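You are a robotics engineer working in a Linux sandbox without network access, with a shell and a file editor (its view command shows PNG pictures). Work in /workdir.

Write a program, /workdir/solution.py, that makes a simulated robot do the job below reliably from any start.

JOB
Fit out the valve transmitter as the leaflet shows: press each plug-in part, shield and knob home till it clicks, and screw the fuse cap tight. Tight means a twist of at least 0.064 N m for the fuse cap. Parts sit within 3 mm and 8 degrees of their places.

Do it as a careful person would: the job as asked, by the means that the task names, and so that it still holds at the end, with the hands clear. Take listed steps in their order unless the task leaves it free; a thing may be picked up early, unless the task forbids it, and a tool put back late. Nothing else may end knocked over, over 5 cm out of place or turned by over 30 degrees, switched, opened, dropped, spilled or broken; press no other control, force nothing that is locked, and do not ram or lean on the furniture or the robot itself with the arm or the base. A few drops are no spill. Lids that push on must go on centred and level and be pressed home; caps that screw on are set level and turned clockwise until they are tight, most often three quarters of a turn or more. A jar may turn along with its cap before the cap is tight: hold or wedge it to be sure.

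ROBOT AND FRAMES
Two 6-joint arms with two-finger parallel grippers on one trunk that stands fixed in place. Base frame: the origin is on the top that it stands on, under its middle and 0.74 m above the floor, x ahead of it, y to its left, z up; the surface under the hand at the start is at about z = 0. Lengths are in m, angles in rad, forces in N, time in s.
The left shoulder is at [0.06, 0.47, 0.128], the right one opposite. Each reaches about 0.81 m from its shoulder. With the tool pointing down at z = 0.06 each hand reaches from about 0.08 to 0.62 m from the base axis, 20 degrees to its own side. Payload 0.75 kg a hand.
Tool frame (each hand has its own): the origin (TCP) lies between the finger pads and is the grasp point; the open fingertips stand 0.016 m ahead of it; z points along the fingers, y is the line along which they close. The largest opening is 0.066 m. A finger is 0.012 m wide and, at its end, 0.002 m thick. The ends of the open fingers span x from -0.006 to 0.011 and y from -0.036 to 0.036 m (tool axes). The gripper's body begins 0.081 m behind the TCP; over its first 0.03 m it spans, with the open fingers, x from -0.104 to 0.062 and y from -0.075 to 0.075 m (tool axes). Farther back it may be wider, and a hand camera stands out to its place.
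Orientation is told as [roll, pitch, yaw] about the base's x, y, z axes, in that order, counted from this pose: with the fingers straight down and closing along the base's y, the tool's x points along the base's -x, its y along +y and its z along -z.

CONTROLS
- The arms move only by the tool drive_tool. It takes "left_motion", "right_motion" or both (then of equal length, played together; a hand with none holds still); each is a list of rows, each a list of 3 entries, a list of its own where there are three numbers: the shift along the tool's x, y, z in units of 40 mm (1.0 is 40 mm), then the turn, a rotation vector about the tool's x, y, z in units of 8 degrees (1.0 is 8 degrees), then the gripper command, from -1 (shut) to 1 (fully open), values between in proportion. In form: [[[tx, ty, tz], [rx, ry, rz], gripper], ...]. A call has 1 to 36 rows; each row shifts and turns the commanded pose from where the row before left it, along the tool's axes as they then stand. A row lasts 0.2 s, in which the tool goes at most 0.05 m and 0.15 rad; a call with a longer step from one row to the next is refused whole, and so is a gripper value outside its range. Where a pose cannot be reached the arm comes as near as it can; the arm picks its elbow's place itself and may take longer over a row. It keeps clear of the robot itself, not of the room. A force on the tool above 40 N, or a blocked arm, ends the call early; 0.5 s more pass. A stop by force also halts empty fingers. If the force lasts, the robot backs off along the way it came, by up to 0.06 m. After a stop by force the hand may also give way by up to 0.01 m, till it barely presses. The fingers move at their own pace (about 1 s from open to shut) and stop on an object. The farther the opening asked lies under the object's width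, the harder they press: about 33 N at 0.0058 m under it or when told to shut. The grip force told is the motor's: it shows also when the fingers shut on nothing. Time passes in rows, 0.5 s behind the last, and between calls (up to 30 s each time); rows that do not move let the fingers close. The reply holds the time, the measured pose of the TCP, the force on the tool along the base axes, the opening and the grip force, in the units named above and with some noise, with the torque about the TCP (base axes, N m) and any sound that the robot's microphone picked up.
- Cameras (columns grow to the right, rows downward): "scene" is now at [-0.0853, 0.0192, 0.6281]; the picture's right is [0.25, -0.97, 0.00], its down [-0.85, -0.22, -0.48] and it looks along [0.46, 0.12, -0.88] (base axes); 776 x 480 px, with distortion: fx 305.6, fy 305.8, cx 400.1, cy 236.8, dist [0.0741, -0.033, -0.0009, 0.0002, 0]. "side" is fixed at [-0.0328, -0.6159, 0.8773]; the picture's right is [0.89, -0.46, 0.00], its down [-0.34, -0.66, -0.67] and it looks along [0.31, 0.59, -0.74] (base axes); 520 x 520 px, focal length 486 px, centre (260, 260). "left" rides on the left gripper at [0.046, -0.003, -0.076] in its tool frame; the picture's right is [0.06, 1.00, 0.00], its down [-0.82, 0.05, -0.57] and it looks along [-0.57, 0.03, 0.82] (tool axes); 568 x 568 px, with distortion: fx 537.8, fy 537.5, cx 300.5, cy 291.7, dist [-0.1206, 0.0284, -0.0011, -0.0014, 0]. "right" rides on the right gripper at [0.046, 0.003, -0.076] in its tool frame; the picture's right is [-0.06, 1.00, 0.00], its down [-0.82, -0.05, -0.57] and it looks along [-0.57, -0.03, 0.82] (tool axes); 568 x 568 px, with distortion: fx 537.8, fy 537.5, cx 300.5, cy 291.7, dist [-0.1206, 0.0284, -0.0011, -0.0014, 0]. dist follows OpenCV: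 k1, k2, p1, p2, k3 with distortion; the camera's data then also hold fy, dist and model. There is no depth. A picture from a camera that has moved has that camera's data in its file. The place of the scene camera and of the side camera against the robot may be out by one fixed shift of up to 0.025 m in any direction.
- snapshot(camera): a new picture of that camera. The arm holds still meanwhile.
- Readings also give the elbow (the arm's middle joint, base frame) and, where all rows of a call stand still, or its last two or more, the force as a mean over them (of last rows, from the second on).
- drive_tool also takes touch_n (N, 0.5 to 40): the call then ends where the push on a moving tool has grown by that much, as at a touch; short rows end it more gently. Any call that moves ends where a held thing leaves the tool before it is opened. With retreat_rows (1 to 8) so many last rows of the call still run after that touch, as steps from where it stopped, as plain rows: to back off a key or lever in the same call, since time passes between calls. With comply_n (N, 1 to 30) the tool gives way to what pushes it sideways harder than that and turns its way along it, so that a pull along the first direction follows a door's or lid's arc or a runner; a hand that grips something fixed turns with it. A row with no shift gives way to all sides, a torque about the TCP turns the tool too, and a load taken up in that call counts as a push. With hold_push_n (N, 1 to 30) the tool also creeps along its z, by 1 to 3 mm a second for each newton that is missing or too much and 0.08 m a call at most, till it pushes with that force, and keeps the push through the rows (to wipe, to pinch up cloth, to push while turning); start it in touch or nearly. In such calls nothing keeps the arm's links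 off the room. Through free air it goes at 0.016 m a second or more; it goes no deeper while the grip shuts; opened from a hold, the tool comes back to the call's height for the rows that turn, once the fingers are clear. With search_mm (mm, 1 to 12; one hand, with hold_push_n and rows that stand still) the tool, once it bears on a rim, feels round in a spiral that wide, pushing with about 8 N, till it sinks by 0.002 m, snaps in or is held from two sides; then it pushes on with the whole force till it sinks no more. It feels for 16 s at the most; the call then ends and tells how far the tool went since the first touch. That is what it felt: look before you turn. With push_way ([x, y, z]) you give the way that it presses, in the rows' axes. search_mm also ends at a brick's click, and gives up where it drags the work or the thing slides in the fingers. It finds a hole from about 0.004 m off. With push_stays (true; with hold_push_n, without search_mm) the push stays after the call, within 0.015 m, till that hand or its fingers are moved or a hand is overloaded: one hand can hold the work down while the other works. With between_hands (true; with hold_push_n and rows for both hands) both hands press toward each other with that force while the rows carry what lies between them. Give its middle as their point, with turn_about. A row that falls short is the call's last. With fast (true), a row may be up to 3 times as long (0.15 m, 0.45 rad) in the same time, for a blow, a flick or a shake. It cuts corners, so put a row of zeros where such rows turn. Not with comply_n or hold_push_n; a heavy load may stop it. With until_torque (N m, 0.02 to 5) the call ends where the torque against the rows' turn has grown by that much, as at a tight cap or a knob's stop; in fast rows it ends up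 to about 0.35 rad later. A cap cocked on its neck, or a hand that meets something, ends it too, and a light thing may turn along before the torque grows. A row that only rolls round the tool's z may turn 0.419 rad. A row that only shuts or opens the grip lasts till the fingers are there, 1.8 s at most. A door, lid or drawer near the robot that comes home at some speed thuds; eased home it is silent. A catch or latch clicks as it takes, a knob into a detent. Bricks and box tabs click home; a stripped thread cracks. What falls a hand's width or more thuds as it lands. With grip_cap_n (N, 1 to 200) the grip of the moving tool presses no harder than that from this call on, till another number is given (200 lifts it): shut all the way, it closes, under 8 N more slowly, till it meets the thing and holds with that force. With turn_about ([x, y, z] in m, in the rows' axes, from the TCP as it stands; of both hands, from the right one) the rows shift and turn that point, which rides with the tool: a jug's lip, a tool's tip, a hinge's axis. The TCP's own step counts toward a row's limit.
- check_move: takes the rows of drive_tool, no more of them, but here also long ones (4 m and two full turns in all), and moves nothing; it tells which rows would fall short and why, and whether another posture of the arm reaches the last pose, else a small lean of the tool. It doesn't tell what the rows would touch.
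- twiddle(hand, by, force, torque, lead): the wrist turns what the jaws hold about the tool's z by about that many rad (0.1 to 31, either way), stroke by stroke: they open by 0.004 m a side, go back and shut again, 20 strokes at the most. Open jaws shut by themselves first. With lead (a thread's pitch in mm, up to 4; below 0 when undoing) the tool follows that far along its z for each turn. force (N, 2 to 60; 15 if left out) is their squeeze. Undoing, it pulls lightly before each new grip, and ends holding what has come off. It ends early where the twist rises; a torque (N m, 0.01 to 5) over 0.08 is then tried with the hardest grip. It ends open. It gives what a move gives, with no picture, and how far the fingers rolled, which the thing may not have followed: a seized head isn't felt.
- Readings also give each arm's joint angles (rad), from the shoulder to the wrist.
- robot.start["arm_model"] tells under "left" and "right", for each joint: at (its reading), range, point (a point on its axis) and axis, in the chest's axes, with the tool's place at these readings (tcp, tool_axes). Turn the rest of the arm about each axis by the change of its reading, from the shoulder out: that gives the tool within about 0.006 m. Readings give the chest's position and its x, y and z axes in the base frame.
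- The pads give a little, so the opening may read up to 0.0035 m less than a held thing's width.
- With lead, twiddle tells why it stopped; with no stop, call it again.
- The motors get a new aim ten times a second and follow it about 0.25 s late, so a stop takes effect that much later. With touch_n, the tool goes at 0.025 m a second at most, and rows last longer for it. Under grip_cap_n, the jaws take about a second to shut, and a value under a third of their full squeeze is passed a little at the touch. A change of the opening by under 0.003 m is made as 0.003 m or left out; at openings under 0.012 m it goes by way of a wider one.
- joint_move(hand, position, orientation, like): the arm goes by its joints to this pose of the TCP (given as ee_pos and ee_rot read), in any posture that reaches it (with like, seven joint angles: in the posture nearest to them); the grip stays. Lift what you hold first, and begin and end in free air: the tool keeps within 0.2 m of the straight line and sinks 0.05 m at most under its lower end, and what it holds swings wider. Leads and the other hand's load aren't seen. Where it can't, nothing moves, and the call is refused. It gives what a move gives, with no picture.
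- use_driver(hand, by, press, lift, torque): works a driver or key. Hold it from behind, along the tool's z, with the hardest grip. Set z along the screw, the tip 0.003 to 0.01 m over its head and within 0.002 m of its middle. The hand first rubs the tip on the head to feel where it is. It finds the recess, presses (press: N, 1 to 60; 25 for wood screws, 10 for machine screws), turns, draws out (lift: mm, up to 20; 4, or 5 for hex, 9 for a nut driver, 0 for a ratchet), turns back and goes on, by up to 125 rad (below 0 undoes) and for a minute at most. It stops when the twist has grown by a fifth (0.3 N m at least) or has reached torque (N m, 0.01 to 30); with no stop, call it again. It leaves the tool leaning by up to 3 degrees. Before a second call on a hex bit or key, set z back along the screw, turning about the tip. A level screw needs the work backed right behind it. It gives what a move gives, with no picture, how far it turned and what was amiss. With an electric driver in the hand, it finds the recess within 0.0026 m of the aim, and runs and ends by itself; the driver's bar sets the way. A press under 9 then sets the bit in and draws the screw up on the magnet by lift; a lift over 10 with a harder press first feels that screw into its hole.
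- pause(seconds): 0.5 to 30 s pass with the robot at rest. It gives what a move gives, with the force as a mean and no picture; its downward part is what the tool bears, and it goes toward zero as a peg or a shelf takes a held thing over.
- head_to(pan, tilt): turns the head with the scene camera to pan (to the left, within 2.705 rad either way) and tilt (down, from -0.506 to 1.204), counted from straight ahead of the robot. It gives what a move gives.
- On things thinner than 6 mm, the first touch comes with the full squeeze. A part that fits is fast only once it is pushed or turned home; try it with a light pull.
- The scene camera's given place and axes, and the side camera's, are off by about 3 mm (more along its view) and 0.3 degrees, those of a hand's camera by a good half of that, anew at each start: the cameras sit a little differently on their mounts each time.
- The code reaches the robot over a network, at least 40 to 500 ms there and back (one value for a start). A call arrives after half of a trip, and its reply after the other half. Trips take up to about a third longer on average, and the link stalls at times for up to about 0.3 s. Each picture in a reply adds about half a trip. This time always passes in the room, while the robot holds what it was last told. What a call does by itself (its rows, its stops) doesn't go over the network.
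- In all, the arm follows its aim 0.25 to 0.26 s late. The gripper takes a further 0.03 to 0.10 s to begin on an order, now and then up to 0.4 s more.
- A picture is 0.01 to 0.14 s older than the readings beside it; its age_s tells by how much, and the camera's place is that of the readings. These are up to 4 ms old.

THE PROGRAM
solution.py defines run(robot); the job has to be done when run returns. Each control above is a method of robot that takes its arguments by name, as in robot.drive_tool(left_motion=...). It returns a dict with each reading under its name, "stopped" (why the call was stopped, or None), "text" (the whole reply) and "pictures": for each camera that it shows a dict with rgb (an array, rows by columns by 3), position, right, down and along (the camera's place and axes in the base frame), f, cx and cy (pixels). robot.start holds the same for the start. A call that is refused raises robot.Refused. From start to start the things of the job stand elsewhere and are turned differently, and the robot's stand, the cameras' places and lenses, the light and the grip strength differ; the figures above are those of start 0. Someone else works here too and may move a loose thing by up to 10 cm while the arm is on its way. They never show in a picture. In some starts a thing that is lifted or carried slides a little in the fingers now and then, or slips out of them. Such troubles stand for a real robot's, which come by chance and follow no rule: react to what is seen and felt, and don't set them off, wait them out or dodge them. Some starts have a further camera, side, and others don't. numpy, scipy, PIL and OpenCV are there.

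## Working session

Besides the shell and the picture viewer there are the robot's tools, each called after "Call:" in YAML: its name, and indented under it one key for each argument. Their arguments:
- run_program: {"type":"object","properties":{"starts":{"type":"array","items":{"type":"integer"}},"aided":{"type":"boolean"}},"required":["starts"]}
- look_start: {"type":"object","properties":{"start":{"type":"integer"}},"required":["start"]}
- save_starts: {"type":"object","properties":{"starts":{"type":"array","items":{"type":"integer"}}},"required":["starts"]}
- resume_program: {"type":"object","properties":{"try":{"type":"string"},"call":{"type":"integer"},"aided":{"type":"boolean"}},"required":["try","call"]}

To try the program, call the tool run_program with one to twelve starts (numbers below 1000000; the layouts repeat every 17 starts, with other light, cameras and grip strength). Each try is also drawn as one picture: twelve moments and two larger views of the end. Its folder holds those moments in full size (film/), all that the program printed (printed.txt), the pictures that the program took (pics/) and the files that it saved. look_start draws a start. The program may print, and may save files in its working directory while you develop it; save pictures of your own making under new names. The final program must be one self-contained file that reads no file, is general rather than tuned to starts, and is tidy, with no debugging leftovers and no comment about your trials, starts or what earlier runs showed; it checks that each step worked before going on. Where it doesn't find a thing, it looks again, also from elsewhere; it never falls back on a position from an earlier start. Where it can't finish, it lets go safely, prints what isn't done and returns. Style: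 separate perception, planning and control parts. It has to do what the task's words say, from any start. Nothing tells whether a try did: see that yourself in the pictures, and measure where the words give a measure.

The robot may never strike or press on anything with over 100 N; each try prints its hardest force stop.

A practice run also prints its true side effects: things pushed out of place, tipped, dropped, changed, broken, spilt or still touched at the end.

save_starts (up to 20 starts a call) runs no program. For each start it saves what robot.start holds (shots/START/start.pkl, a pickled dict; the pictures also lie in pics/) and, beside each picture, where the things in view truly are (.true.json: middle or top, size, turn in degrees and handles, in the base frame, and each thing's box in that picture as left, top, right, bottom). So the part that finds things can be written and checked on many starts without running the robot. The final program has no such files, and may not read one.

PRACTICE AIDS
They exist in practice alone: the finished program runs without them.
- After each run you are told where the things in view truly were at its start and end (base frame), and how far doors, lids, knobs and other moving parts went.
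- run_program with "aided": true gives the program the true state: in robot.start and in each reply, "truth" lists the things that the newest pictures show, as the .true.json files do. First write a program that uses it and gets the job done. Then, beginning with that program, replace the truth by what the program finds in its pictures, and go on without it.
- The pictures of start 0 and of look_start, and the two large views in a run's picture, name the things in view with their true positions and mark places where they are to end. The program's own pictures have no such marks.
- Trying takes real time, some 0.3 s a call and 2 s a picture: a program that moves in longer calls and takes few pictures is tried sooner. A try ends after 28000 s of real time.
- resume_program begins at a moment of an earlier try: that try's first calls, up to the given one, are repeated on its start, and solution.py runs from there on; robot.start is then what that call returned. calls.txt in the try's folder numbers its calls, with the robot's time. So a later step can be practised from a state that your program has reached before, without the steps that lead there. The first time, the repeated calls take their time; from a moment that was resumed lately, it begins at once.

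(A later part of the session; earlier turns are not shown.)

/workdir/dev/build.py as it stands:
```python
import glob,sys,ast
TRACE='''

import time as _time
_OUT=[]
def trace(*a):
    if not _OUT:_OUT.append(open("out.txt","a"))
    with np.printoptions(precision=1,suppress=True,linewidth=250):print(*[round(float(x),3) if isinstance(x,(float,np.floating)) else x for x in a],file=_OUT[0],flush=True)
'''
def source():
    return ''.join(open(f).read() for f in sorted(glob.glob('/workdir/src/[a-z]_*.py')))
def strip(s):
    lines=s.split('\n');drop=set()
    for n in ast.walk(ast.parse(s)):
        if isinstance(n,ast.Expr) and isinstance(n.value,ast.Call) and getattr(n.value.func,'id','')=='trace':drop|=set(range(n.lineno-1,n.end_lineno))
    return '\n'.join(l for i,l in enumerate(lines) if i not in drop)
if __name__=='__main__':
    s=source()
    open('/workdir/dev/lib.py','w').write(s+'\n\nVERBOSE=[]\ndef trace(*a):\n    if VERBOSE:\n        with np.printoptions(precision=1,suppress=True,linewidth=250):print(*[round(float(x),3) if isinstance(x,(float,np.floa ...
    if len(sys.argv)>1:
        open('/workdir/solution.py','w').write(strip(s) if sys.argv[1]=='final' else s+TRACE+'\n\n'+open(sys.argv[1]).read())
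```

```bash
cd /workdir && cat src/t_crew.py src/w_job.py src/v_cap.py
```

```text
# ======================================================================
# Control: moving about and looking
# ======================================================================

TRAVEL_HEIGHT = 0.026


class Trouble(Exception):
    """A step did not work out."""


MISHAPS = (Trouble, ValueError)     # the second where the readings leave a computation without an answer


class Crew:
    """Both arms, with their cameras, at the bench."""

    def __init__(self, robot):
        self.robot = robot
        self.bench = Bench()
        self.arms = {side: Arm(robot, side) for side in SIDES}
        self.last_pictures = {}

    def space(self, side, without=(), height=None, other_q=None):
        """An arm's free space; unless told otherwise it keeps above whatever may lie on the table unseen."""
        arm, other = self.arms[side], self.arms[OTHER_SIDE[side]]
        if height is None:
            height = TRAVEL_HEIGHT if self.bench.surveyed else UNKNOWN_HEIGHT
        return FreeSpace(arm.kinematics, arm.offsets, height, self.bench.solids(without), other.q if other_q is None else other_q)

    def travel(self, side, goal, load=NO_LOAD, without=()):
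        arm = self.arms[side]
        opening = arm.opening
        if np.isnan(goal).any():
            raise Trouble("the %s arm does not reach" % side)
        for _ in range(3):
            space = self.space(side, without)
            start = np.clip(arm.q, space.low + 0.002, space.high - 0.002)
            corners = PathFinder(space, start, goal, arm.opening, load).find()
            if corners is None:
                raise Trouble("no free way for the %s arm" % side)
            stopped = arm.follow(np.concatenate([joint_line(a, b) for a, b in zip(corners, corners[1:])]))
            trace("travel", side, len(corners), stopped, (arm.q - goal) * 1e3)
            if len(load) and arm.opening < opening - 0.004:
                raise Trouble("the %s hand has lost its load" % side)
            if not stopped and np.abs(arm.q - goal).max() < 0.04:
                return
            arm.relax()
        raise Trouble("the %s arm does not get through" % side)

    def park(self, side):
        if joint_distance(self.arms[side].q, PARKED[side]) > 0.15:
            self.travel(side, PARKED[side])

    def snap(self, side):
        arm, reply = self.arms[side], self.robot.snapshot(camera=side)
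        arm.listen(reply)
        picture = Picture(reply["pictures"][side], side, arm.read_q, arm.opening)
        self.bench.calibration.place(picture)
        self.bench.note_table_colour(picture)
        self.last_pictures[side] = picture
        return picture

    def tour(self, side, postures):
        """Takes a picture in each of the postures that the arm gets to."""
        pictures = []
        for q in nearest_first(self.arms[side].q, postures):
            try:
                self.park(OTHER_SIDE[side])
                self.travel(side, q)
                self.arms[side].open_to(FULL_OPENING)
                pictures.append(self.snap(side))
            except Trouble:
                continue
        return pictures

    def head_picture(self, pan, tilt):
        self.robot.head_to(pan=pan, tilt=tilt)
        return Picture(self.robot.snapshot(camera="scene")["pictures"]["scene"])

    def find_fixtures(self):
        """Finds the chassis and the leaflet with the head's camera."""
        mounts = {side: inverse(arm.read_pose) @ camera_pose(self.robot.start["pictures"][side])
                  for side, arm in self.arms.items()}
        for side, arm in self.arms.items():
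            arm.relax()
            self.park(side)
        for pan, tilt in ((0.04, 0.85), (0.25, 0.95), (-0.2, 0.75), (0.0, 1.05)):
            picture = self.head_picture(pan, tilt)
            chassis = find_chassis(picture)
            if chassis is None:
                continue
            anchor_head_picture(picture, chassis)
            leaflet = find_leaflet(picture, chassis)
            if leaflet is not None:
                self.bench.calibration, self.bench.leaflet = Calibration(mounts, chassis), leaflet
                return
        raise Trouble("the transmitter and its leaflet are not to be seen")

    def calibrate(self):
        """Looks at the chassis from many sides to learn where the hands really are; gives the pictures."""
        bench, pictures, lacking = self.bench, [], SIDES
        leaflet_from_chassis = inverse(bench.chassis) @ bench.leaflet
        for _ in range(3):
            for side in lacking:
                taken = [PARKED[side]] + [picture.read_q for picture in pictures if picture.side == side]
                self.park(OTHER_SIDE[side])
                views = calibration_views(self.space(side), bench.calibration.mounts[side], bench.chassis, 9, taken)
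                pictures += self.tour(side, views)
            agreeing = bench.calibration.learn(pictures)
            trace("calibration", agreeing, to_vector(bench.chassis) * 1e3, bench.calibration.numbers[3:] * 1e3)
            lacking = [side for side in SIDES if agreeing[side] < 7]
            if not lacking:
                bench.leaflet = bench.chassis @ leaflet_from_chassis
                for side, arm in self.arms.items():
                    arm.offsets, arm.kinematics = bench.calibration.offsets[side], bench.calibration.kinematics[side]
                return pictures
        raise Trouble("the hand cameras do not agree on where the transmitter is")

    def scan(self, points, times, earlier=()):
        """Takes pictures from above until each of the points has been seen so many times."""
        bench, views, sights = self.bench, [], []
        wanted = np.full(len(points), times)
        for picture in earlier:
            wanted -= in_sight(picture, picture.pose[None], points, bench.screens())[0]
        targets = np.unique(np.round(points[:, :2] / 0.08), axis=0) * 0.08
        cameras = np.concatenate([camera_ring((x, y, 0), (0.33,), (0, 20), 4, 6) for x, y in targets])
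        for side in SIDES:
            space = self.space(side, (), UNKNOWN_HEIGHT, PARKED[OTHER_SIDE[side]])
            own = cameras[cameras[:, Y, 3] * np.sign(SHOULDER[side][Y]) > -0.05]
            poses, postures = reachable_views(space, bench.calibration.mounts[side], own)
            views += [(pose, (side, q)) for pose, q in zip(poses, postures)]
            lens = self.last_pictures[side]
            lens.opening = FULL_OPENING
            lens.block_fingers(bench.calibration.mounts[side])
            sights.append(in_sight(lens, poses, points, bench.screens()))
        chosen = covering_views(views, np.concatenate(sights), wanted, 8)
        order = sorted(SIDES, key=lambda side: -joint_distance(self.arms[side].q, PARKED[side]))
        return [picture for side in order for picture in self.tour(side, [q for s, q in chosen if s == side])]

    def look_closely(self, point, direction, screens):
        """A close picture of a point from about a direction, in a list; empty if none can be had."""
        spaces = [self.space(side, (), UNKNOWN_HEIGHT, PARKED[OTHER_SIDE[side]]) for side in SIDES]
        postures = {side: arm.q for side, arm in self.arms.items()}
        view = close_view(spaces, self.bench.calibration.mounts, point, direction, screens, postures)
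        return self.tour(view[0], [view[1]]) if view else []

    def examine(self, part, earlier=()):
        """Looks closely at a part from two sides, to see whether it is there and which end is its foot."""
        screens, pictures = self.bench.screens_round(part), list(earlier)
        ways = unit((part.middle - self.bench.chassis[:3, 3]) * (1, 1, 0)) if part.is_upright else part.pose[:3, Z]
        for height, way in ((-0.002, -1), ((part.kind.height + 2) * MM, 1)):
            end = part.middle if part.is_upright else (part.pose @ (0, 0, height, 1))[:3]
            direction = unit(way * ways + (0.8 if part.kind.name == "shield" else 2) * UP)
            pictures += self.look_closely(end, direction, screens)
        seen, lead = relocate(part, pictures, screens), 1
        if seen.score < SURE_SCORE:
            rival = (find_toppled if part.posture == "racked" else find_near)(part, pictures, self.bench)
            seen = rival if rival.score > seen.score + 0.15 else seen
        if seen.posture != "racked" and (seen.posture != "standing" or part.kind.lies or part.certainty == 0):
            seen, lead = right_way_round(seen, pictures, screens)
        trace("PIC", "examine", pictures, [(part.kind.outline, seen.pose), (part.kind.marks, seen.pose)])
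        trace("   examine", part.kind.name, seen.score, len(pictures))
        if seen.score < LEAST_SCORE:
            self.bench.write_off(part)
        else:
            part.pose, part.posture, part.score, part.certainty = seen.pose, seen.posture, 1.0, min(2 * abs(lead), 1)

    def is_seated(self, part):
        """Looks whether a part stands where it should on the chassis."""
        screens = self.bench.screens_round(part)
        for bearing in (np.pi, 2.0, -2.0):
            pictures = self.look_closely(part.top, unit(spin(Z, bearing)[:3, X] + UP), screens)
            prior = pose_prior(part.kind, part.pose, part.pose, (0.001, 0.001, 0.002, 0.03, 0.03, 0.03))
            pose, seen = fit_views(pictures, part.kind.outline, part.pose, prior, (3, 2, 1.4, 1), screens)
            score = likeness(part.kind, pictures, seen, screens)
            trace("PIC", "seated", pictures, [(part.kind.outline, pose)])
            trace("   seated", part.kind.name, score, to_vector(inverse(part.pose) @ pose) * 1e3)
            if score > LEAST_SCORE and is_near(part.pose, pose, 0.0028, 0.12):
                return True
        return False

    def unexplained_clicks(self):
        """How many more latches have been heard to take than there are parts known to be latched."""
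        latched = sum(part.posture == "fitted" and part.seat.clicks for part in self.bench.parts)
        return sum(arm.clicks for arm in self.arms.values()) - latched

    def search(self, around=None, earlier=()):
        """Looks for the parts that are lacking near a point; without one, takes stock of the whole table afresh."""
        bench = self.bench
        points = bench.open_table(0.02)
        if around is None:
            bench.parts = [part for part in bench.parts if part.posture in ("fitted", "racked")]
            bench.surveyed = False
        else:
            points = points[np.linalg.norm((points - around)[:, :2], axis=1) < 0.17]
        pictures = list(earlier) + self.scan(points, 2, earlier)
        view = TopView(pictures, points.min(0) - 0.02, points.max(0) + 0.02, bench.screens())
        for any_posture in (False, True) if earlier else (True,):
            bench.parts += find_parts(view, pictures, bench, any_posture)
        bench.surveyed = True
        for part in bench.loose_parts():
            if part.score < SURE_SCORE:
                self.examine(part)
        trace("search", around, len(pictures), dict(bench.lacking()), [(p.kind.name, p.posture, round(p.score, 2)) for p in bench.loose_parts()])

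    def search_fixtures(self, kind, around=None):
        """Looks for a part that is lacking on top of the racks and the chassis, near a point or all over."""
        bench, screens = self.bench, self.bench.screens_round(None)
        for low, high in RACKS + [FOOTPRINT]:
            grid = np.meshgrid(*[np.arange(a + 5, b, 15) for a, b in zip(low[:2], high[:2])], high[Z] + 8)
            points = move_points(bench.chassis, np.stack(grid, -1).reshape(-1, 3) * MM)
            if around is not None:
                points = points[np.linalg.norm((points - around)[:, :2], axis=1) < 0.08]
            if len(points) and kind.name in bench.lacking():
                pictures = self.scan(points, 5)
                view = TopView(pictures, points.min(0) - 0.025, points.max(0) + 0.025, screens, points[0, Z] - 0.008)
                part = find_askew(kind, view, pictures, bench)
                if part:
                    trace("PIC", "askew", pictures, [(part.kind.outline, part.pose), (part.kind.marks, part.pose)])
                    bench.parts.append(part)
                    self.examine(part, best_pictures(pictures, part.middle, screens, 2))
                    part.certainty = 0


# ======================================================================
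# The job
# ======================================================================

MOST_MOVES = 16
MOST_LOOKS, MOST_SEARCHES = 4, 2


class Job:
    def __init__(self, robot):
        self.crew = Crew(robot)
        self.bench = self.crew.bench
        self.planner = Planner(self.bench)

    def survey(self):
        self.crew.find_fixtures()
        self.crew.search(earlier=self.crew.calibrate())

    def find(self, name):
        """Makes sure that the parts gone missing are found again, and that one of a kind is at hand."""
        bench = self.bench
        for searches in itertools.count():
            for _ in range(MOST_LOOKS):
                if bench.last_seen:
                    kind, point = bench.last_seen.pop()
                    self.crew.search(point)
                    self.crew.search_fixtures(kind, point)
            bench.last_seen.clear()
            if any(part.kind.name == name for part in bench.loose_parts()):
                return
            if searches == MOST_SEARCHES:
                raise Trouble("no %s is to be found" % name)
            self.crew.search()
            bench.phantoms.clear()
            if searches:
                self.crew.search_fixtures(KINDS[name])

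    def fit_one(self, name):
        """Brings a part of a kind to a seat, moving it or others about as it takes."""
        searches = 0
        for _ in range(MOST_MOVES):
            self.find(name)
            for part in self.bench.loose_parts():
                if part.kind.name == name and part.certainty < 0.2 and part.posture != "racked":
                    self.crew.examine(part)
            if self.bench.last_seen:
                continue
            move = self.planner.next_move()
            if move is None:
                trace("NO MOVE")
                searches += 1
                if searches > MOST_SEARCHES:
                    break
                self.planner.setbacks.clear()
                self.crew.search()
                continue
            try:
                if isinstance(move, Nudge):
                    trace("DRAG", move.part.kind.name, move.side, move.run * 1e3, move.tool[:3] * 100)
                    nudge_part(self.crew, self.planner, move)
                else:
                    trace("MOVE", move)
                    Handling(self.crew, self.planner, move).carry_out()
            except MISHAPS as trouble:
                print("Trying again: %s." % trouble)
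                trace("TROUBLE", repr(trouble) if isinstance(trouble, ValueError) else trouble)
            self.refasten(self.crew.arms[move.side])
            part = move.part
            if part.posture == "fitted":
                if self.secure(part):
                    return part
                part.posture = "racked"
        raise Trouble("the %s could not be fitted" % name)

    def secure(self, part):
        """Sees to it that a part which has no latch to be heard is in place for good; says whether it is."""
        if part.kind.name == "fuse cap":
            return tighten_cap(self.crew, part)
        return part.seat.clicks or self.crew.is_seated(part)

    def refasten(self, arm):
        """Presses the parts home again round where an arm has been heard to knock one loose."""
        fitted = [part for part in self.bench.parts if part.posture == "fitted" and part.kind.name in PRESSES]
        topmost = {(part.seat.x, part.seat.y): part for part in sorted(fitted, key=lambda part: part.top[Z])}
        suspects = sorted(topmost.values(), key=lambda part: np.linalg.norm((part.top - arm.place_of_pop)[:2]))[:4]
        for part in suspects:
            if self.crew.unexplained_clicks() < 0:
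                trace("REFASTEN", part.kind.name)
                with suppress(Trouble):
                    press_home(self.crew, self.planner, part)
        if self.crew.unexplained_clicks() < 0:
            print("Not done: a part has come loose near %s and does not latch again." % arm.place_of_pop.round(2))
        arm.clicks -= self.crew.unexplained_clicks()

    def fit_all(self):
        open_seats = self.planner.open_seats
        while open_seats:
            trace("STEP", self)
            open_seats.remove(self.fit_one(open_seats[0].kind).seat)

    def stand_down(self):
        for side in SIDES:
            try:
                self.crew.park(side)
            except Trouble as trouble:
                print("Stopped: %s." % trouble)


def run(robot):
    job = Job(robot)
    try:
        job.survey()
        job.fit_all()
    except (*MISHAPS, robot.Refused) as trouble:
        print("Stopped: %s." % trouble)
        print("Not done: " + ", ".join(seat.kind for seat in job.planner.open_seats))
    job.stand_down()


# ======================================================================
# Control: screwing the fuse cap tight
# ======================================================================

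CAP_GRIP = 20
CAP_HOLD = 0.031
CAP_STEP = 0.15
CAP_PUSH = 2
CAP_STROKES = 6
# The twist as it is read, with the wrist's own friction in it, at which the cap is well past tight.
TIGHT_TWIST = 0.17


def cap_stroke(space, cap, opening):
    """The posture with the hand straight above the cap, and the range through which the wrist can roll there."""
    q = space.kinematics.joints(cap.pose @ shift(z=CAP_HOLD) @ FINGERS_DOWN)
    rolls = np.arange(-2.85, 2.86, 0.05)
    postures = np.c_[np.tile(q[:5], (len(rolls), 1)), rolls]
    free = np.r_[False, space.clearance(postures, opening) > 0, False]
    starts, ends = np.flatnonzero(free[1:] & ~free[:-1]), np.flatnonzero(free[:-1] & ~free[1:])
    if not len(starts):
        return q, 0.0, 0.0
    longest = (ends - starts).argmax()
    return q, rolls[starts[longest]], rolls[ends[longest] - 1]


def turn_cap(arm, q, last_roll, axis):
    """Rolls the wrist on from a posture, bearing down lightly; gives the angle turned and whether the cap is tight."""
    first_roll, twists = q[5], [0.0]
    while q[5] + CAP_STEP < last_roll:
        tool = arm.kinematics.tool(q) @ spin(Z, CAP_STEP)
        tool[Z, 3] = arm.tool[Z, 3] - 0.0003
        q = arm.kinematics.joints(tool)
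        if arm.push(tool, axis, CAP_PUSH, rolling=True):
            break
        twists.append(arm.reply[arm.side + "_torque"][Z])
        if twists[-1] > TIGHT_TWIST and twists[-1] + twists[-2] > 1.6 * TIGHT_TWIST:
            trace("   twists", np.array(twists) * 100)
            return q[5] - first_roll, True
    trace("   twists", np.array(twists) * 100)
    return q[5] - first_roll, False


def tighten_cap(crew, cap):
    """Turns the cap clockwise, stroke by stroke, until it is found tight again on a fresh grip; says whether it was."""
    opening = HOLDS["fuse cap"][2][0] * MM + 0.007
    strokes = {side: cap_stroke(crew.space(side, [cap], 0.0, PARKED[OTHER_SIDE[side]]), cap, opening) for side in SIDES}
    side = max(SIDES, key=lambda s: strokes[s][2] - strokes[s][1])
    arm, (q, first_roll, last_roll) = crew.arms[side], strokes[side]
    trace("cap stroke", side, first_roll, last_roll)
    if last_roll - first_roll < 1:
        raise Trouble("there is no room to turn the fuse cap")
    start = arm.kinematics.tool(np.r_[q[:5], first_roll])
    crew.park(OTHER_SIDE[side])
    arm.open_to(opening)
    was_tight = False
    for _ in range(int(CAP_STROKES * 5.7 / (last_roll - first_roll))):
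        crew.travel(side, arm.kinematics.joints(shift(z=0.03) @ start))
        arm.relax()
        arm.go_straight(start, 0.2, True)
        arm.settle(start, np.array([0, 0, 0.008]), 0.0007)
        arm.set_grip(0, grip_cap_n=CAP_GRIP)
        if abs(arm.opening - opening + 0.0085) > 0.003:
            arm.set_grip(opening, grip_cap_n=FULL_GRIP)
            arm.go_straight(shift(z=0.03) @ arm.tool, 0.3)
            break
        turned, tight = turn_cap(arm, arm.kinematics.joints(start), last_roll, cap.pose[:3, 3])
        arm.ease_off()
        arm.set_grip(opening, grip_cap_n=FULL_GRIP)
        arm.go_straight(shift(z=0.03) @ arm.tool, 0.3)
        if tight and was_tight and turned < 1:
            return True
        was_tight = tight
    return False
```

```bash
cd /workdir && cat src/u_handle.py
```

```text
# ======================================================================
# Control: taking a part up and putting it down
# ======================================================================

LIGHT_GRIP, FULL_GRIP = 8, 200
FORCE_STEP, FIRM_FORCE, HOME_FORCE, PRESS_FORCE = 3, 15, 24, 36
# The push that a part gets at its rim. More would twist it in the fingers, or slew it against the valve that it covers.
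RIM_FORCES = dict.fromkeys(KINDS, 6) | {"relay": 15, "shield": 3} | {name + " crystal": 9 for name in CRYSTAL_COLOURS}
GIVE = 0.4      # the share of a sideways miss that is left to the socket's guidance at each step
# Where to aim, try by try, while a part lands on its rim: along the way that it can slide in the fingers.
AIMS = np.array([0, 0, 2, -2, 4, -4]) * MM


def press_home(crew, planner, part):
    """Presses on top of a part that stands in its seat; says whether it clicked."""
    side, tool = planner.pressing(part) or (None, None)
    if side is None:
        return False
    arm, above = crew.arms[side], shift(z=0.025) @ tool
    crew.park(OTHER_SIDE[side])
    crew.travel(side, arm.kinematics.joints(above))
    arm.open_to(PRESSES[part.kind.name][1] * MM)
    arm.relax()
    arm.go_straight(shift(z=0.007) @ tool, 0.15, True)
    arm.settle(shift(z=0.007) @ tool, np.array([0, 0, FINGER[0, 0]]))
    arm.go_straight(shift(z=0.001) @ tool, 0.11)
    trace("   press", side, tool[:3, :3] * 100)
    clicks, force, height = arm.clicks, 0, arm.miss(tool, np.zeros(3))[Z]
    while arm.clicks <= clicks and force <= PRESS_FORCE and height > -0.008:
        if arm.push(shift(z=height - 0.0015) @ tool, part.pose[:3, 3], force):
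            break
        before, height = height, arm.miss(tool, np.zeros(3))[Z]
        trace("   press", force, arm.miss(tool, np.zeros(3)) * 1e3, np.array(arm.reply[side + "_force"]))
        force += 2 * FORCE_STEP * (before - height < 0.001)
    arm.ease_off()
    arm.go_straight(above, 0.25)
    return arm.clicks > clicks


def nudge_part(crew, planner, nudge):
    """Slides a part along the table and looks where it has got to."""
    arm, hover = crew.arms[nudge.side], lifted(nudge.tool, 0.012, nudge.is_pinch)
    planner.setbacks.append((nudge.side, nudge.tool))
    crew.park(OTHER_SIDE[nudge.side])
    arm.open_to(nudge.opening)
    crew.travel(nudge.side, arm.kinematics.joints(lifted(nudge.tool, 0.03, nudge.is_pinch)))
    arm.relax()
    arm.go_straight(hover, 0.2, True)
    arm.settle(hover, tries=3)
    if is_near(arm.tool, hover, 0.004, 0.05):
        arm.go_straight(nudge.tool, 0.11)
    trace("   nudge", arm.miss(nudge.tool, np.zeros(3)) * 1e3, np.array(arm.reply[nudge.side + "_force"]))
    if is_near(arm.tool, nudge.tool, 0.005, 0.05):
        if nudge.is_pinch:
            arm.set_grip(0, grip_cap_n=LIGHT_GRIP)
        arm.go_straight(shift(*nudge.run) @ nudge.tool, 0.11)
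        trace("   nudge", arm.miss(nudge.tool, np.zeros(3)) * 1e3, np.array(arm.reply[nudge.side + "_force"]), arm.opening * 1e3)
        share = arm.miss(nudge.tool, np.zeros(3))[:3] @ nudge.run / NUDGE_LENGTH ** 2 - 0.2 * (not nudge.is_pinch)
        nudge.part.pose = shift(*np.clip(share, 0, 1) * nudge.run) @ nudge.part.pose
        arm.open_to(nudge.opening)
    arm.go_straight(lifted(arm.tool, 0.03, nudge.is_pinch), 0.2)
    crew.examine(nudge.part)


class Handling:
    """Carries out one move."""

    def __init__(self, crew, planner, move):
        self.crew, self.bench, self.planner, self.move = crew, crew.bench, planner, move
        self.side, self.arm, self.part, self.kind = move.side, crew.arms[move.side], move.part, move.part.kind
        self.hold, self.earlier_clicks = None, crew.unexplained_clicks()

    def carry_out(self):
        try:
            tool = self.find_grasp()
            if tool is not None:
                self.take(tool)
                self.deliver()
        except MISHAPS:
            self.back_out()
            raise

    def fail(self, tool, reason):
        self.planner.setbacks.append((self.side, tool))
        raise Trouble(reason % self.kind.name)

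    def go(self, tool, load=NO_LOAD, without=()):
        self.crew.travel(self.side, self.arm.kinematics.joints(tool), load, without)

    def rise(self, height, pace=0.3):
        self.arm.go_straight(shift(z=height) @ self.arm.tool, pace)

    # ---- taking up

    def last_look(self, screens):
        """A picture of the part from just before the grasp, or else from elsewhere; in a list."""
        move, expected = self.move, self.move.start.pose
        view = view_before_grasp(self.crew.space(self.side, (), 0.0), self.bench.calibration.mounts[self.side],
                                 expected @ move.grasp, move.start.rise, self.part.middle, move.start.opening)
        if view:
            posture, opening = view
            self.crew.park(OTHER_SIDE[self.side])
            self.arm.open_to(min(self.arm.opening, opening))
            try:
                self.crew.travel(self.side, posture)
            except Trouble:
                self.fail(expected @ move.grasp, "there is no way to the %s")
            self.arm.open_to(opening)
            picture = self.crew.snap(self.side)
            if len(edge_samples(picture, self.kind.outline, expected, screens)[0]) >= 25:
                return [picture]
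        return self.crew.look_closely(self.part.middle, UP, screens)

    def find_grasp(self):
        """Gives the tool pose for the grasp, or None if the part is not as the plan took it to be."""
        move, part, expected = self.move, self.part, self.move.start.pose
        screens, part.pose = self.bench.screens_round(part), expected
        pictures = self.last_look(screens)
        if not pictures:
            self.fail(expected @ move.grasp, "there is no view of the %s")
        pose, evidence = track(pictures[0], part, screens)
        score = likeness(self.kind, pictures, [pose], screens)
        trace("   before grasp", evidence, score, to_vector(inverse(expected) @ pose) * 1e3)
        trace("PIC", "pre", pictures, [(self.kind.outline, pose)])
        lengthways = abs((pose - expected)[:3, 3] @ expected[:3, Z])    # windings and plates can feign a shift this way
        is_clear = evidence > LEAST_EVIDENCE and score > LEAST_SCORE / 2 and lengthways < 0.003
        if is_clear:
            part.pose = pose if part.posture == "racked" else slid_to(part, pose)
        if is_clear and part.posture == "lying" and part.certainty < 1:
            is_clear = right_way_round(part, pictures, screens)[1] > -0.08
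        if not is_clear:
            self.crew.examine(part, pictures)
            if part not in self.bench.parts:
                return None
            pose = pose if is_near(pose, part.pose, 0.0025, 0.05) else part.pose
        return pose @ move.grasp if is_near(expected @ move.grasp, pose @ move.grasp, 0.004, 0.09) else None

    def take(self, tool):
        arm, start = self.arm, self.move.start
        self.crew.park(OTHER_SIDE[self.side])
        above = start.raised(tool)
        arm.open_to(min(arm.opening, start.opening))
        try:
            if not is_near(arm.tool, above, 0.008, 0.15):
                self.go(above)
        except Trouble:
            self.fail(tool, "there is no way to the %s")
        arm.open_to(start.opening)
        arm.relax()
        for height, pace in ((max(start.rise - 0.009, 0.014), 0.3), (0.014, 0.2), (0.005, 0.15), (0.0, 0.1)):
            station = start.raised(tool, height)
            stopped = arm.go_straight(station, pace, height > 0.02)
            if height > 0.02:
                arm.settle(station, tolerance=0.0012, tries=3)
            if stopped or arm.miss(station, np.zeros(3))[Z] > 0.0035:
                arm.go_straight(above, 0.3)
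                self.fail(tool, "the fingers do not get down to the %s")
        arm.settle(tool, tolerance=0.0013, tries=2)
        before = arm.tool
        arm.set_grip(0, grip_cap_n=FULL_GRIP)
        trace("   shut", arm.opening * 1e3, self.move.width * 1e3, (before - tool)[:3, 3] * 1e3, (arm.tool - tool)[:3, 3] * 1e3)
        if not self.move.width - 0.0045 < arm.opening < self.move.width + 0.002:
            self.leave(above)
            if self.part.misses > 2:
                self.bench.write_off(self.part)
            self.fail(tool, "the fingers have missed the %s")
        guesses = [inverse(self.move.grasp @ inverse(tool) @ moment) for moment in (before, arm.tool)]
        picture = self.crew.snap(self.side)
        hold = Hold(self.kind, picture, arm.tool, guesses)
        trace("PIC", "ref", [picture], [(self.kind.outline, arm.tool @ hold.pose)])
        could_be_moved = self.part.posture != "racked" and not self.part.misses
        if could_be_moved and is_gripped_amiss(self.kind, picture, arm.tool, arm.tool @ hold.pose):
            self.leave(above)
            raise Trouble("the %s has been moved" % self.kind.name)
        self.hold, self.part.seat = hold, None
        if start.way[:2].any():
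            self.rise(0.006, 0.15)
        arm.go_straight(above, 0.25)
        self.check_hold()

    def leave(self, above):
        """Goes back up from a grasp that has failed."""
        self.arm.set_grip(self.move.start.opening)
        self.arm.go_straight(above, 0.3)
        self.part.misses += 1

    @property
    def held_pose(self):
        return self.arm.tool @ self.hold.pose

    def is_holding(self):
        return self.hold is not None and self.arm.opening > self.move.width - 0.0055

    def has_clicked(self):
        return self.crew.unexplained_clicks() > self.earlier_clicks

    def has_loosened_another(self):
        return self.crew.unexplained_clicks() < self.earlier_clicks

    def check_hold(self, was_pushed=False):
        """Sees how the part sits in the fingers now; gives the picture."""
        if not self.is_holding():
            raise Trouble("the %s has slipped out of the fingers" % self.kind.name)
        picture = self.crew.snap(self.side)
        self.hold.follow(picture, self.arm.tool, was_pushed)
        trace("PIC", "held", [picture], [(self.kind.outline, self.held_pose)])
        return picture

    # ---- putting down

    def tool_over(self, pose, height):
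        return shift(z=height) @ pose @ inverse(self.hold.pose)

    def height_over(self, pose):
        return self.held_pose[Z, 3] - pose[Z, 3]

    def head_for(self, places):
        """Plans anew, for the best of the places that the present hold suits, or else for the table."""
        grasp = inverse(self.hold.pose)
        move = self.planner.redirect(self.move, grasp, places) or self.planner.way_to_table(self.move, grasp)
        if move is None:
            raise Trouble("there is nowhere to put the %s" % self.kind.name)
        self.move = move

    def bring_over(self, was_pushed=False):
        """Carries the part to above its place; gives the picture taken there."""
        picture = None
        for _ in range(5):
            if not is_near(self.move.grasp, inverse(self.hold.pose), 0.003, 0.07):
                trace("   ADAPT", to_vector(inverse(self.move.grasp) @ inverse(self.hold.pose)) * 1e3)
                # It stays upright in a rack only if it is set down true, which cannot be counted on after a slide.
                self.head_for([] if self.move.place.posture == "racked" else [self.move.place])
            elif picture:
                return picture
            end, lift = self.move.end.pose, self.move.place.lift
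            try:
                self.go(self.tool_over(end, lift + 0.016 if lift else LEAST_RISE),
                        part_balls(self.kind, self.hold.pose), [self.part])
            except Trouble:
                if self.is_holding():
                    self.fail(self.tool_over(end, 0), "the %s does not get to its place")
            picture = self.check_hold(was_pushed and picture is None)
        raise Trouble("the %s keeps sliding in the fingers" % self.kind.name)

    def deliver(self):
        misses, outcome = 0, None
        while misses < len(AIMS):
            picture = self.bring_over(outcome is not None)
            place, target = self.move.place, self.move.end.pose
            self.arm.relax()
            if not place.lift:
                return self.set_down(target)
            aside = AIMS[misses] * unit(np.cross(self.arm.tool[:3, Y], UP))
            aim = shift(*aside) @ self.chassis_error(picture) @ target
            outcome = self.lower_in(aim, place, RIM_FORCES[self.kind.name] + FORCE_STEP * (misses > 0))
            trace("   OUTCOME", outcome, target[:3, 3] * 1e3)
            if outcome == "home":
                return self.let_go(target, place.posture, place.seat)
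            if outcome == "silent":
                self.part.misfits[place.seat] += 1
                others = self.planner.seats_for(self.part)
                if place.seat in others:
                    return self.press_in(target, place.seat)
                self.hold.pose = inverse(self.arm.tool) @ shift(z=-min(self.height_over(target), 0)) @ self.held_pose
                self.head_for([self.planner.seat_place(seat) for seat in others])
            self.rise(place.lift + 0.016 - self.height_over(target), 0.2)
            if outcome == "astray" or self.has_loosened_another():
                break
            misses = {"blocked": misses + 1, "stopped short": misses + 3, "silent": 0}[outcome]
        self.part.certainty = 0
        self.fail(self.tool_over(self.move.end.pose, 0), "the %s does not go in")

    def chassis_error(self, picture):
        """By how much the chassis shows away from where it is thought to be, round the place."""
        screens = [(part.kind.outline, part.pose) for part in self.bench.parts if part.seat]
        screens.append((self.kind.outline, self.held_pose))
        chassis, target = self.bench.chassis, self.move.end.pose
        fit = fit_outline(picture, CHASSIS_OUTLINE, chassis, [0.0007] * 3 + [0.002] * 3, (3, 2, 1.5, 1), screens)
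        error = (fit.pose @ inverse(chassis) @ target - target)[:2, 3]
        trace("   chassis", error * 1e3, fit.agreement, fit.count)
        sound = self.move.place.seat and fit.count > 100 and fit.agreement > 0.6 and np.linalg.norm(error) < 0.002
        return shift(*error) if sound else np.eye(4)

    def set_down(self, target):
        for height, pace in ((0.02, 0.3), (0.008, 0.2), (0.0, 0.1)):
            stopped = self.arm.go_straight(self.tool_over(target, height), pace, height > 0.01)
            if stopped or self.height_over(target) > max(height + 0.004, 0.007):
                self.rise(LEAST_RISE - height)
                self.fail(self.tool_over(target, 0), "something is under the %s")
        miss = (self.held_pose - target)[:2, 3]
        resting = shift(*miss, -target[Z, 3] + resting_pose(self.kind, self.move.place.posture)[Z, 3]) @ target
        self.arm.ease_off()
        self.let_go(resting, self.move.place.posture)

    def lower_to_rim(self, target, rim, lift):
        """Brings the part down to just over the rim that it has to pass; says whether it got there."""
        for height in np.linspace(rim, lift, int((lift - rim) / 0.011) + 1)[::-1] + 0.003:
            tool = self.tool_over(target, height)
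            if self.arm.go_straight(tool, 0.15, True) or self.height_over(target) > height + 0.007:
                return False
            self.arm.settle(tool, self.hold.pose[:3, 3], tries=5 if height < rim + 0.004 else 1)
            if self.height_over(target) > height + 0.004:
                return False
        trace("   hover", to_vector(inverse(target) @ self.held_pose) * 1e3)
        return True

    def lower_in(self, target, place, rim_force):
        """Lowers the part into its socket or hole, and pushes if it is to click.

        The outcome is "home"; "stopped short" of the rim; "blocked" at it; "silent": down, but without its click;
        or "astray": the hand has gone past the seat's depth without meeting it.
        """
        arm, seat = self.arm, place.seat
        rim = seat.depth if seat else place.lift - self.kind.pins * MM
        if not self.lower_to_rim(target, rim, place.lift):
            return "stopped short"
        clicks = bool(seat and seat.clicks)
        enough, home_force = 0.0015, HOME_FORCE + FORCE_STEP * self.part.misfits[seat]
        if self.kind.name == "cooler":
            # It is let go as soon as it is on its valve, which a hand leaning on it would lever out of its socket.
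            enough, rim_force = rim - 0.0035, 0
        force, height, is_down, aim = 0, self.height_over(target), False, target
        while force <= (home_force if is_down else rim_force) and height > (-0.012 if clicks else enough):
            if force == 0 and height > enough + 0.001 * clicks + 0.0005:
                step = 0.006 if height > rim else 0.009
                arm.go_straight(self.tool_over(aim, max(height - step, enough - 0.0015 * (not clicks))), 0.11)
            else:
                arm.push(self.tool_over(aim, height - 0.0015), aim[:3, 3], force)
            before, height = height, self.height_over(target)
            trace("   sink", force, to_vector(inverse(target) @ self.held_pose) * 1e3, np.array(arm.reply[self.side + "_force"]))
            slides = force > FIRM_FORCE and before - height > 0.0015 and height < -0.001
            is_down = clicks and height < rim - 0.003
            if slides or not self.is_holding() or is_down and self.has_clicked() or clicks and self.has_loosened_another():
                break
            force += FORCE_STEP * (before - height < 0.001)
            if height < rim:
                aim = shift(*GIVE * (self.held_pose - aim)[:2, 3]) @ aim
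        arm.ease_off()
        if self.has_clicked() if clicks else height < enough + 0.001:
            return "home"
        if not is_down or self.has_loosened_another():
            return "blocked"
        return "silent" if force >= FIRM_FORCE else "astray"

    def press_in(self, pose, seat):
        """Leaves the part in its seat and presses on its top, which takes more force than a grip can pass on."""
        self.let_go(pose, "racked", seat)
        if self.has_clicked() or press_home(self.crew, self.planner, self.part):
            self.part.posture = "fitted"
        else:
            self.part.certainty = 0

    def let_go(self, pose, posture, seat=None):
        self.arm.set_grip(self.move.end.opening)
        self.hold = None
        self.part.pose, self.part.posture, self.part.seat = pose, posture, seat
        self.rise(self.move.end.rise)
        trace("   let go")

    def back_out(self):
        """After trouble: puts down what the hand still holds, or notes where it was lost."""
        if self.hold is None:
            return
        for _ in range(3):
            if not self.is_holding():
                break
            try:
                self.head_for([])
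                self.bring_over()
                return self.set_down(self.move.end.pose)
            except Trouble:
                continue
        for _ in range(6 if self.is_holding() else 0):
            lower = shift(z=-0.007) @ self.arm.tool
            if self.arm.go_straight(lower, 0.11) or self.arm.miss(lower, np.zeros(3))[Z] > 0.005:
                break
        self.arm.ease_off()
        self.bench.lose(self.part, self.arm.tool[:3, 3])
        self.arm.set_grip(self.move.width + 0.008)
        self.rise(0.02)
```

```bash
cd /workdir && cat src/r_arm.py; awk 'length>125 {print FILENAME": "FNR": "length": "$0}' src/*.py | grep -v 'trace('
```

```text
# ======================================================================
# Control: one arm
# ======================================================================

ROW_SHIFT, ROW_TURN = 0.04, 8 * DEG
MAX_ROWS = 36
LEAST_SHIFT = 0.00013       # a row that shifts by less is not carried out
# For each joint: torque to the radian, its lag at rest and through friction, and how far these vary between arms.
STIFFNESS = np.array([170.0, 265.0, 250.0, 68.0, 120.0, 18.0])
LAGS = np.array([(0, -3.1, 4.9, 0, 0, 0), (2.6, 8.4, 6.2, 1.8, 3.0, 3.2)]) * 1e-3
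LAG_SPREAD = np.array([(1, 1.3, 2.2, 1.5, 1.5, 0.7), (0.6, 1.3, 1.2, 0.9, 0.8, 0.5)]) * 1e-3
STICKING_PER_NM = np.array([0, 1.58, 0.36, 2.0, 0, 0]) * 1e-3
SAG_SHARE = 0.73
STRAIGHT_ELBOW = 0.4


class Arm:
    """Moves one arm by its joints, making up for their sag and friction."""

    def __init__(self, robot, side):
        self.robot, self.side = robot, side
        self.nominal = self.kinematics = NOMINAL[side]
        self.offsets = np.zeros(6)
        self.lags, self.lag_doubt = LAGS.copy(), np.diag(LAG_SPREAD.ravel() ** 2)
        self.clicks = 0         # latches heard to take, less those heard to let go
        self.place_of_pop = np.zeros(3)
        self.note(robot.start)
        self.aim = self.read_pose
        self.grip = 1.0

    def note(self, reply):
        """Takes in the readings of a reply."""
        self.reply = reply
        turn = Rotation.from_euler("xyz", reply[self.side + "_ee_rot"]).as_matrix()
        self.read_pose = make_pose(turn, reply[self.side + "_ee_pos"]) @ FINGERS_DOWN
        angles = np.delete(reply[self.side + "_joint angles"], 2) * JOINT_SIGN[self.side]
        # The pose is read more finely than the angles, but says little about an arm that is nearly straight.
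        self.read_q = self.nominal.joints(self.read_pose) if angles[2] > STRAIGHT_ELBOW else angles
        self.opening = reply[self.side + "_opening"]
        self.listen(reply)

    def listen(self, reply):
        sounds = re.findall(r"\w+", str(reply.get("heard") or ""))
        self.clicks += sounds.count("snap") - sounds.count("pop")
        if "pop" in sounds:
            self.place_of_pop = self.tool[:3, 3]
        trace("HEARD", sounds)

    @property
    def q(self):
        return self.read_q + self.offsets

    @property
    def tool(self):
        return self.kinematics.tool(self.q)

    def joint_aim(self, q, heading=0.0, exerted=0.0):
        """The aims under which the arm is at q, with the joints going the ways of heading and exerting torques."""
        weight = self.nominal.gravity_torque(q)
        sticking = self.lags[1] + STICKING_PER_NM * np.abs(weight - exerted)
        return q - self.offsets + self.lags[0] + (exerted - SAG_SHARE * weight) / STIFFNESS + heading * sticking

    def learn_lags(self, aim, heading):
        """Refines the lags from where a slow, free move has left the joints."""
        effect = np.c_[np.eye(6), np.diag(heading)]
        wobble = 0.004 * np.linalg.inv(self.kinematics.jacobian(self.q, self.tool[:3, 3]))[:, 3:]
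        noise = wobble @ wobble.T + np.diag(0.0018 ** 2 + (2 * LAGS[1] * (heading == 0)) ** 2)
        surprise = aim - self.joint_aim(self.q, heading)
        weight = np.linalg.inv(effect @ self.lag_doubt @ effect.T + noise)
        if surprise @ weight @ surprise < 60:
            gain = self.lag_doubt @ effect.T @ weight
            self.lags += (gain @ surprise).reshape(2, 6)
            self.lag_doubt += 0.02 * np.diag(LAG_SPREAD.ravel() ** 2) - gain @ effect @ self.lag_doubt

    def relax(self):
        """Makes the present posture the commanded one, which also clears what error the rows have summed up."""
        q = self.joint_aim(self.q)
        aim = self.nominal.tool(q)
        angles = Rotation.from_matrix((aim @ FINGERS_DOWN)[:3, :3]).as_euler("xyz")
        try:
            self.note(self.robot.joint_move(hand=self.side, position=aim[:3, 3].tolist(), orientation=angles.tolist(),
                                            like=np.insert(q * JOINT_SIGN[self.side], 2, 0).tolist()))
            self.aim = aim
        except self.robot.Refused as refusal:
            trace("   relax refused", refusal)
            self.aim = self.read_pose

    def send(self, aims):
        """Plays joint aims, a row each unless the step is too long. Returns why the robot stopped early, or None."""
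        poses, rows = [self.aim], []
        for pose in self.nominal.tool(np.array(aims)):
            start, whole = poses[-1], to_vector(inverse(poses[-1]) @ pose)
            count = int(max(np.linalg.norm(whole[:3]) / 0.048, np.linalg.norm(whole[3:]) / 0.146)) + 1
            if np.linalg.norm(whole[:3]) < LEAST_SHIFT:
                pose[:3, 3] = start[:3, 3]
            poses += [blend(start, pose, (k + 1) / count) for k in range(count)]
        for before, after in zip(poses, poses[1:]):
            step = to_vector(inverse(before) @ after)
            rows.append([(step[:3] / ROW_SHIFT).tolist(), (step[3:] / ROW_TURN).tolist(), self.grip])
        for first in range(0, len(rows), MAX_ROWS):
            try:
                self.note(self.robot.drive_tool(**{self.side + "_motion": rows[first:first + MAX_ROWS]}))
                reason = self.reply["stopped"] or ("out of reach" if "out of reach" in self.reply["text"] else None)
            except self.robot.Refused as refusal:
                reason = str(refusal)
            if reason:
                trace("   STOPPED", reason)
                self.relax()
                return reason
            self.aim = poses[min(first + MAX_ROWS, len(rows))]
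        return None

    def paced(self, path, pace):
        """The postures of a path at which the rows end, easing in and out."""
        poses = self.nominal.tool(path)
        steps = inverse(poses[:-1]) @ poses[1:]
        turns = Rotation.from_matrix(steps[:, :3, :3]).magnitude()
        effort = np.max([np.linalg.norm(steps[:, :3, 3], axis=1) / ROW_SHIFT, turns / ROW_TURN * 1.1,
                         np.abs(np.diff(path, axis=0)).max(1) / 0.17], axis=0)
        done = np.r_[0, np.cumsum(effort + 1e-9)] / pace
        rows = int(np.ceil(done[-1])) + 2
        ease = np.minimum(np.minimum(np.arange(rows) + 1, rows - np.arange(rows)) / 2, 1)
        marks = np.cumsum(ease) / ease.sum() * done[-1]
        return np.array([np.interp(marks, done, column) for column in path.T]).T

    def follow(self, path, pace=0.85, learn=False):
        """Goes along closely spaced postures and comes to rest at the last."""
        postures = self.paced(np.array(path), pace)
        moves = np.diff(np.r_[[self.q], postures], axis=0)
        heading, aims = np.zeros(6), []
        for q, move in zip(postures, moves):
            heading = np.where(np.abs(move) > 1e-4, np.sign(move), heading)
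            aims.append(self.joint_aim(q, heading))
        stopped = self.send(aims + [aims[-1], self.joint_aim(postures[-1])])
        if learn and not stopped:
            self.learn_lags(aims[-1], heading)
        return stopped

    def go_straight(self, tool, pace=0.4, learn=False):
        path = straight_line(self.kinematics, self.tool, tool)
        if np.isnan(path).any():
            return "out of reach"
        return self.follow(path, pace, learn)

    def miss(self, tool, point):
        """How far a point on the tool, given in its frame, is from where it would be at that tool pose; and the turn."""
        error = to_vector(shift(*-point) @ inverse(tool) @ self.tool @ shift(*point))
        return np.r_[tool[:3, :3] @ error[:3], tool[:3, :3] @ error[3:]]

    def settle(self, tool, point=np.zeros(3), tolerance=0.001, tries=5):
        """Nudges the joints until a point on the tool is in place; says whether it got there."""
        goal = self.kinematics.joints(tool)
        for attempt in range(tries + 1):
            miss = self.miss(tool, point)
            trace("   settle", miss * 1e3, (self.q - goal) * 1e3)
            if np.linalg.norm(miss * (1, 1, 0.3, 0.03, 0.03, 0.015)) < tolerance * (1 + 0.1 * attempt):
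                return True
            if attempt == tries or np.isnan(goal).any():
                return False
            error = goal - self.q
            heading = np.where(np.abs(error) > np.maximum(0.0011, 0.25 * LAGS[1]), np.sign(error), 0)
            rest, aim = self.joint_aim(goal), self.joint_aim(goal, heading)
            if not self.send([aim, aim, aim, rest]):
                self.learn_lags(aim, heading)
        return False

    def set_grip(self, opening, **options):
        """Opens or closes the fingers; an opening of 0 grips."""
        self.grip = float(np.clip(2 * opening / FULL_OPENING - 1, -1, 1))
        self.note(self.robot.drive_tool(**{self.side + "_motion": [[[0.0] * 3, [0.0] * 3, self.grip]]}, **options))

    def open_to(self, opening):
        if abs(self.opening - opening) > 0.0015 or self.grip == -1:
            self.set_grip(opening)

    def blend_to(self, aim, rows):
        start = self.nominal.joints(self.aim)
        rows = max(rows, int(np.abs(aim - start).sum() / 0.12) + 1)
        return self.send(list(np.linspace(start, aim, rows + 1)[1:]) + [aim])

    def push(self, tool, point, force, rolling=False):
        """Bears down with a force at a point of the base frame, going towards a tool pose."""
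        q = self.kinematics.joints(tool)
        if np.isnan(q).any():
            return "out of reach"
        jacobian = self.kinematics.jacobian(q, point)
        heading = np.clip(np.linalg.solve(jacobian, np.r_[-UP, 0, 0, -rolling]) / 0.3, -1, 1)
        return self.blend_to(self.joint_aim(q, heading, -force * jacobian[Z]), 2)

    def ease_off(self):
        self.blend_to(self.joint_aim(self.q), 3)
src/o_grasps.py: 112: 132:     unlike = [np.linalg.norm((tools - tool)[:, :3] * (3, 3, 3, 25), axis=(1, 2)) for its_side, tool in setbacks if its_side == side]
src/p_routes.py: 216: 132:                 choices = np.clip(random.normal(np.repeat(choices[best], 30, 0), spread * np.minimum(most - least, 2)), least, most)
src/p_routes.py: 254: 126:             options += [(outlooks[index] + nudge.cost - SWERVE_COST, nudge) for index, nudge in self.ways_to_draw(part, runs)]
src/t_crew.py: 31: 130:         return FreeSpace(arm.kinematics, arm.offsets, height, self.bench.solids(without), other.q if other_q is None else other_q)
```

```bash
cd /workdir && export OMP_NUM_THREADS=1 OPENBLAS_NUM_THREADS=1 && cat > tmp/lint.py <<'E'
import ast,re,collections
s=open('/workdir/solution.py').read();t=ast.parse(s)
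words=collections.Counter(re.findall(r'[A-Za-z_]\w*',s))
for n in ast.walk(t):
    if isinstance(n,(ast.FunctionDef,ast.ClassDef)) and words[n.name]<2:print('unused def',n.name)
for n in t.body:
    if isinstance(n,ast.Assign):
        for x in ast.walk(n):
            if isinstance(x,ast.Name) and isinstance(x.ctx,ast.Store) and words[x.id]<2:print('unused const',x.id)
    if isinstance(n,(ast.Import,ast.ImportFrom)):
        for a in n.names:
            if words[(a.asname or a.name).split('.')[0]]<2:print('unused import',a.name)
for f in ast.walk(t):
    if isinstance(f,ast.FunctionDef):
        st={x.id for x in ast.walk(f) if isinstance(x,ast.Name) and isinstance(x.ctx,ast.Store)}|{a.arg for a in f.args.args}|{h.name for h in ast.walk(f) if isinstance(h,ast.ExceptHandler) and h.name}
        ld={x.id for x in ast.walk(f) if isinstance(x,ast.Name) and isinstance(x.ctx,ast.Load)}
        u=st-ld-{'_','self','cls'}
        if u:print('unused local',f.name,u)
at={x.attr for x in ast.walk(t) if isinstance(x,ast.Attribute) and isinstance(x.ctx,ast.Store)}-{x.attr for x in ast.walk(t) if isinstance(x,ast.Attribute) and isinstance(x.ctx,ast.Load)}
print('attrs never read',at)
for i,l in enumerate(s.split('\n'),1):
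    if len(l)>125:print('long',i,len(l))
print(len(s.split('\n')),'lines')
E
python dev/build.py final && python -m py_compile solution.py && python tmp/lint.py; grep -n "#" solution.py | grep -v "=====" | cut -c1-170
```

```text
unused local relax {'refusal'}
attrs never read set()
long 1991 132
long 2292 132
long 2330 126
long 2597 130
3337 lines
26:# Geometry: poses are 4 x 4 matrices, and may be stacked
126:# The robot: kinematics and outline
138:# The wrist is only ever bent one way, so that no path crosses its straight posture.
211:# A finger's cross-sections in the tool frame (mm): z, least x, most x, thickness.
215:# Balls (x, y, z, radius) that cover the links, with the clearance they are to keep.
261:# Outlines: the edges that a thing shows to a camera (built in mm)
272:        self.least_steepness = least_steepness      # the sine of the least angle to the x-y plane at which it shows
325:        shows = (np.abs(grazing) < 1) & (aside > 0.35 * np.abs(eye[Z] - z))     # seen end on, a flank shrinks to nothing
365:# The transmitter, in mm: x to the back, y to the left, z up from its top
374:# x, y, outer radius, inner radius, height
381:# x, y, inner half sizes along x and y, wall, height
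416:# What stands round the transmitter, in the same frame: corners of boxes.
418:# The racks' holes for each kind of part: x, y, height of the rim.
426:# The leaflet's frame lies at the middle of its lower edge, x up the sheet.
468:# The parts, in mm: the origin at the middle of the foot, z up the part
518:    half: tuple         # half its size along x and y
522:    lies: bool          # how it is usually found
524:    colours: list       # (from height, to height, colour)
532:# Colours as the logarithm of red to green, blue to green and brightness, against the table's; then the leeway of each.
604:# Round parts that are thinner in places: radius, from height, to height.
628:    certainty: float = 1.0  # how well its foot is known from its top
629:    seat: "Seat" = None     # where it stands on the chassis, if it does
630:    misses: int = 0         # how often the fingers have shut on its place in vain
631:    misfits: Counter = field(default_factory=Counter)       # how often each seat has failed to take it
655:# Where the fingers may hold each kind: from height, to height, and the widths there along y and along x.
660:# Where the fingertips press on each kind from above: the height, and the opening between them.
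663:# Kinds whose members look alike, though each may latch on one of their seats only.
675:    clear: float = 0        # the height of whatever the part has to be lowered over first
707:# Perception: pictures, and fitting outlines to them
904:# Perception: where the hands and their cameras really are
1033:# Perception: measuring a part
1038:# How far a part may be from where it was last seen: shifts and turns in the base frame.
1042:# How well the kinds with faint edges match as a rule.
1213:# Perception: finding parts on the table
1219:TOPPLED = shift(-4.8 * MM, 0, 4 * MM) @ spin(Y, 43 * DEG)      # a crystal that leans on the rim of a rack's hole
1409:# Perception: how a part sits in the fingers
1495:        twist = LOOSE_TWIST if is_disturbed or self.kind.name == "output valve" else FIRM_TWIST     # which is heavy
1516:        outline[unmoved] = outline[unmoved[0], far < 1.2].max()     # the last fit may have been a little off
1526:# Perception: what is known of the bench
1530:# Until the chassis and the leaflet are found, the arms stay out of everywhere that they may be.
1543:        self.last_seen = []     # the kinds of the parts that have gone missing, each with the point near which it did
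1544:        self.phantoms = []      # parts that a close look did not bear out
1619:# Planning: free space and paths
1783:# Planning: where to look from
1883:# Planning: how to hold a part
1889:# How a fingertip may be set beside a part, least and most: its height as a share of the part's, the gap between them,
1890:# how far it is off the line of the push, and the tool's turn, roll and tilt.
1910:    press_costs: np.ndarray     # how badly it suits pressing the part home
2006:    lift: float = 0.0           # how far the part has to rise to be free
2007:    lowest: float = -1.0        # the least height on the part that the fingers may reach down to
2009:    slant: float = 0.1          # how far from level the fingers may close
2019:    way: np.ndarray     # the shift for each unit of height: straight up, unless that leads too near the arm's foot
2080:# Planning: which part to move, with which hand, and where to
2087:SWERVE_COST = 5.0       # a standing part swerves from a finger that pushes it, which it cannot do in a pinch
2121:        self.setbacks = []      # (side, tool pose) pairs at which something went wrong
2123:        self.brought_out = []   # parts that were moved so that their ends could be seen
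2318:        is_lost = awkward > TOO_AWKWARD and run[X] < 0 and part.middle[X] < 0.1     # the arms do not reach behind them
2381:# Control: one arm
2386:LEAST_SHIFT = 0.00013       # a row that shifts by less is not carried out
2387:# For each joint: torque to the radian, its lag at rest and through friction, and how far these vary between arms.
2404:        self.clicks = 0         # latches heard to take, less those heard to let go
2416:        # The pose is read more finely than the angles, but says little about an arm that is nearly straight.
2570:# Control: moving about and looking
2580:MISHAPS = (Trouble, ValueError)     # the second where the readings leave a computation without an answer
2787:# Control: taking a part up and putting it down
2792:# The push that a part gets at its rim. More would twist it in the fingers, or slew it against the valve that it covers.
2794:GIVE = 0.4      # the share of a sideways miss that is left to the socket's guidance at each step
2795:# Where to aim, try by try, while a part lands on its rim: along the way that it can slide in the fingers.
2874:    # ---- taking up
2904:        lengthways = abs((pose - expected)[:3, 3] @ expected[:3, Z])    # windings and plates can feign a shift this way
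2985:    # ---- putting down
3006:                # It stays upright in a rack only if it is set down true, which cannot be counted on after a slide.
3092:            # It is let go as soon as it is on its valve, which a hand leaning on it would lever out of its socket.
3154:# Control: screwing the fuse cap tight
3162:# The twist as it is read, with the wrist's own friction in it, at which the cap is well past tight.
3227:# The job
```

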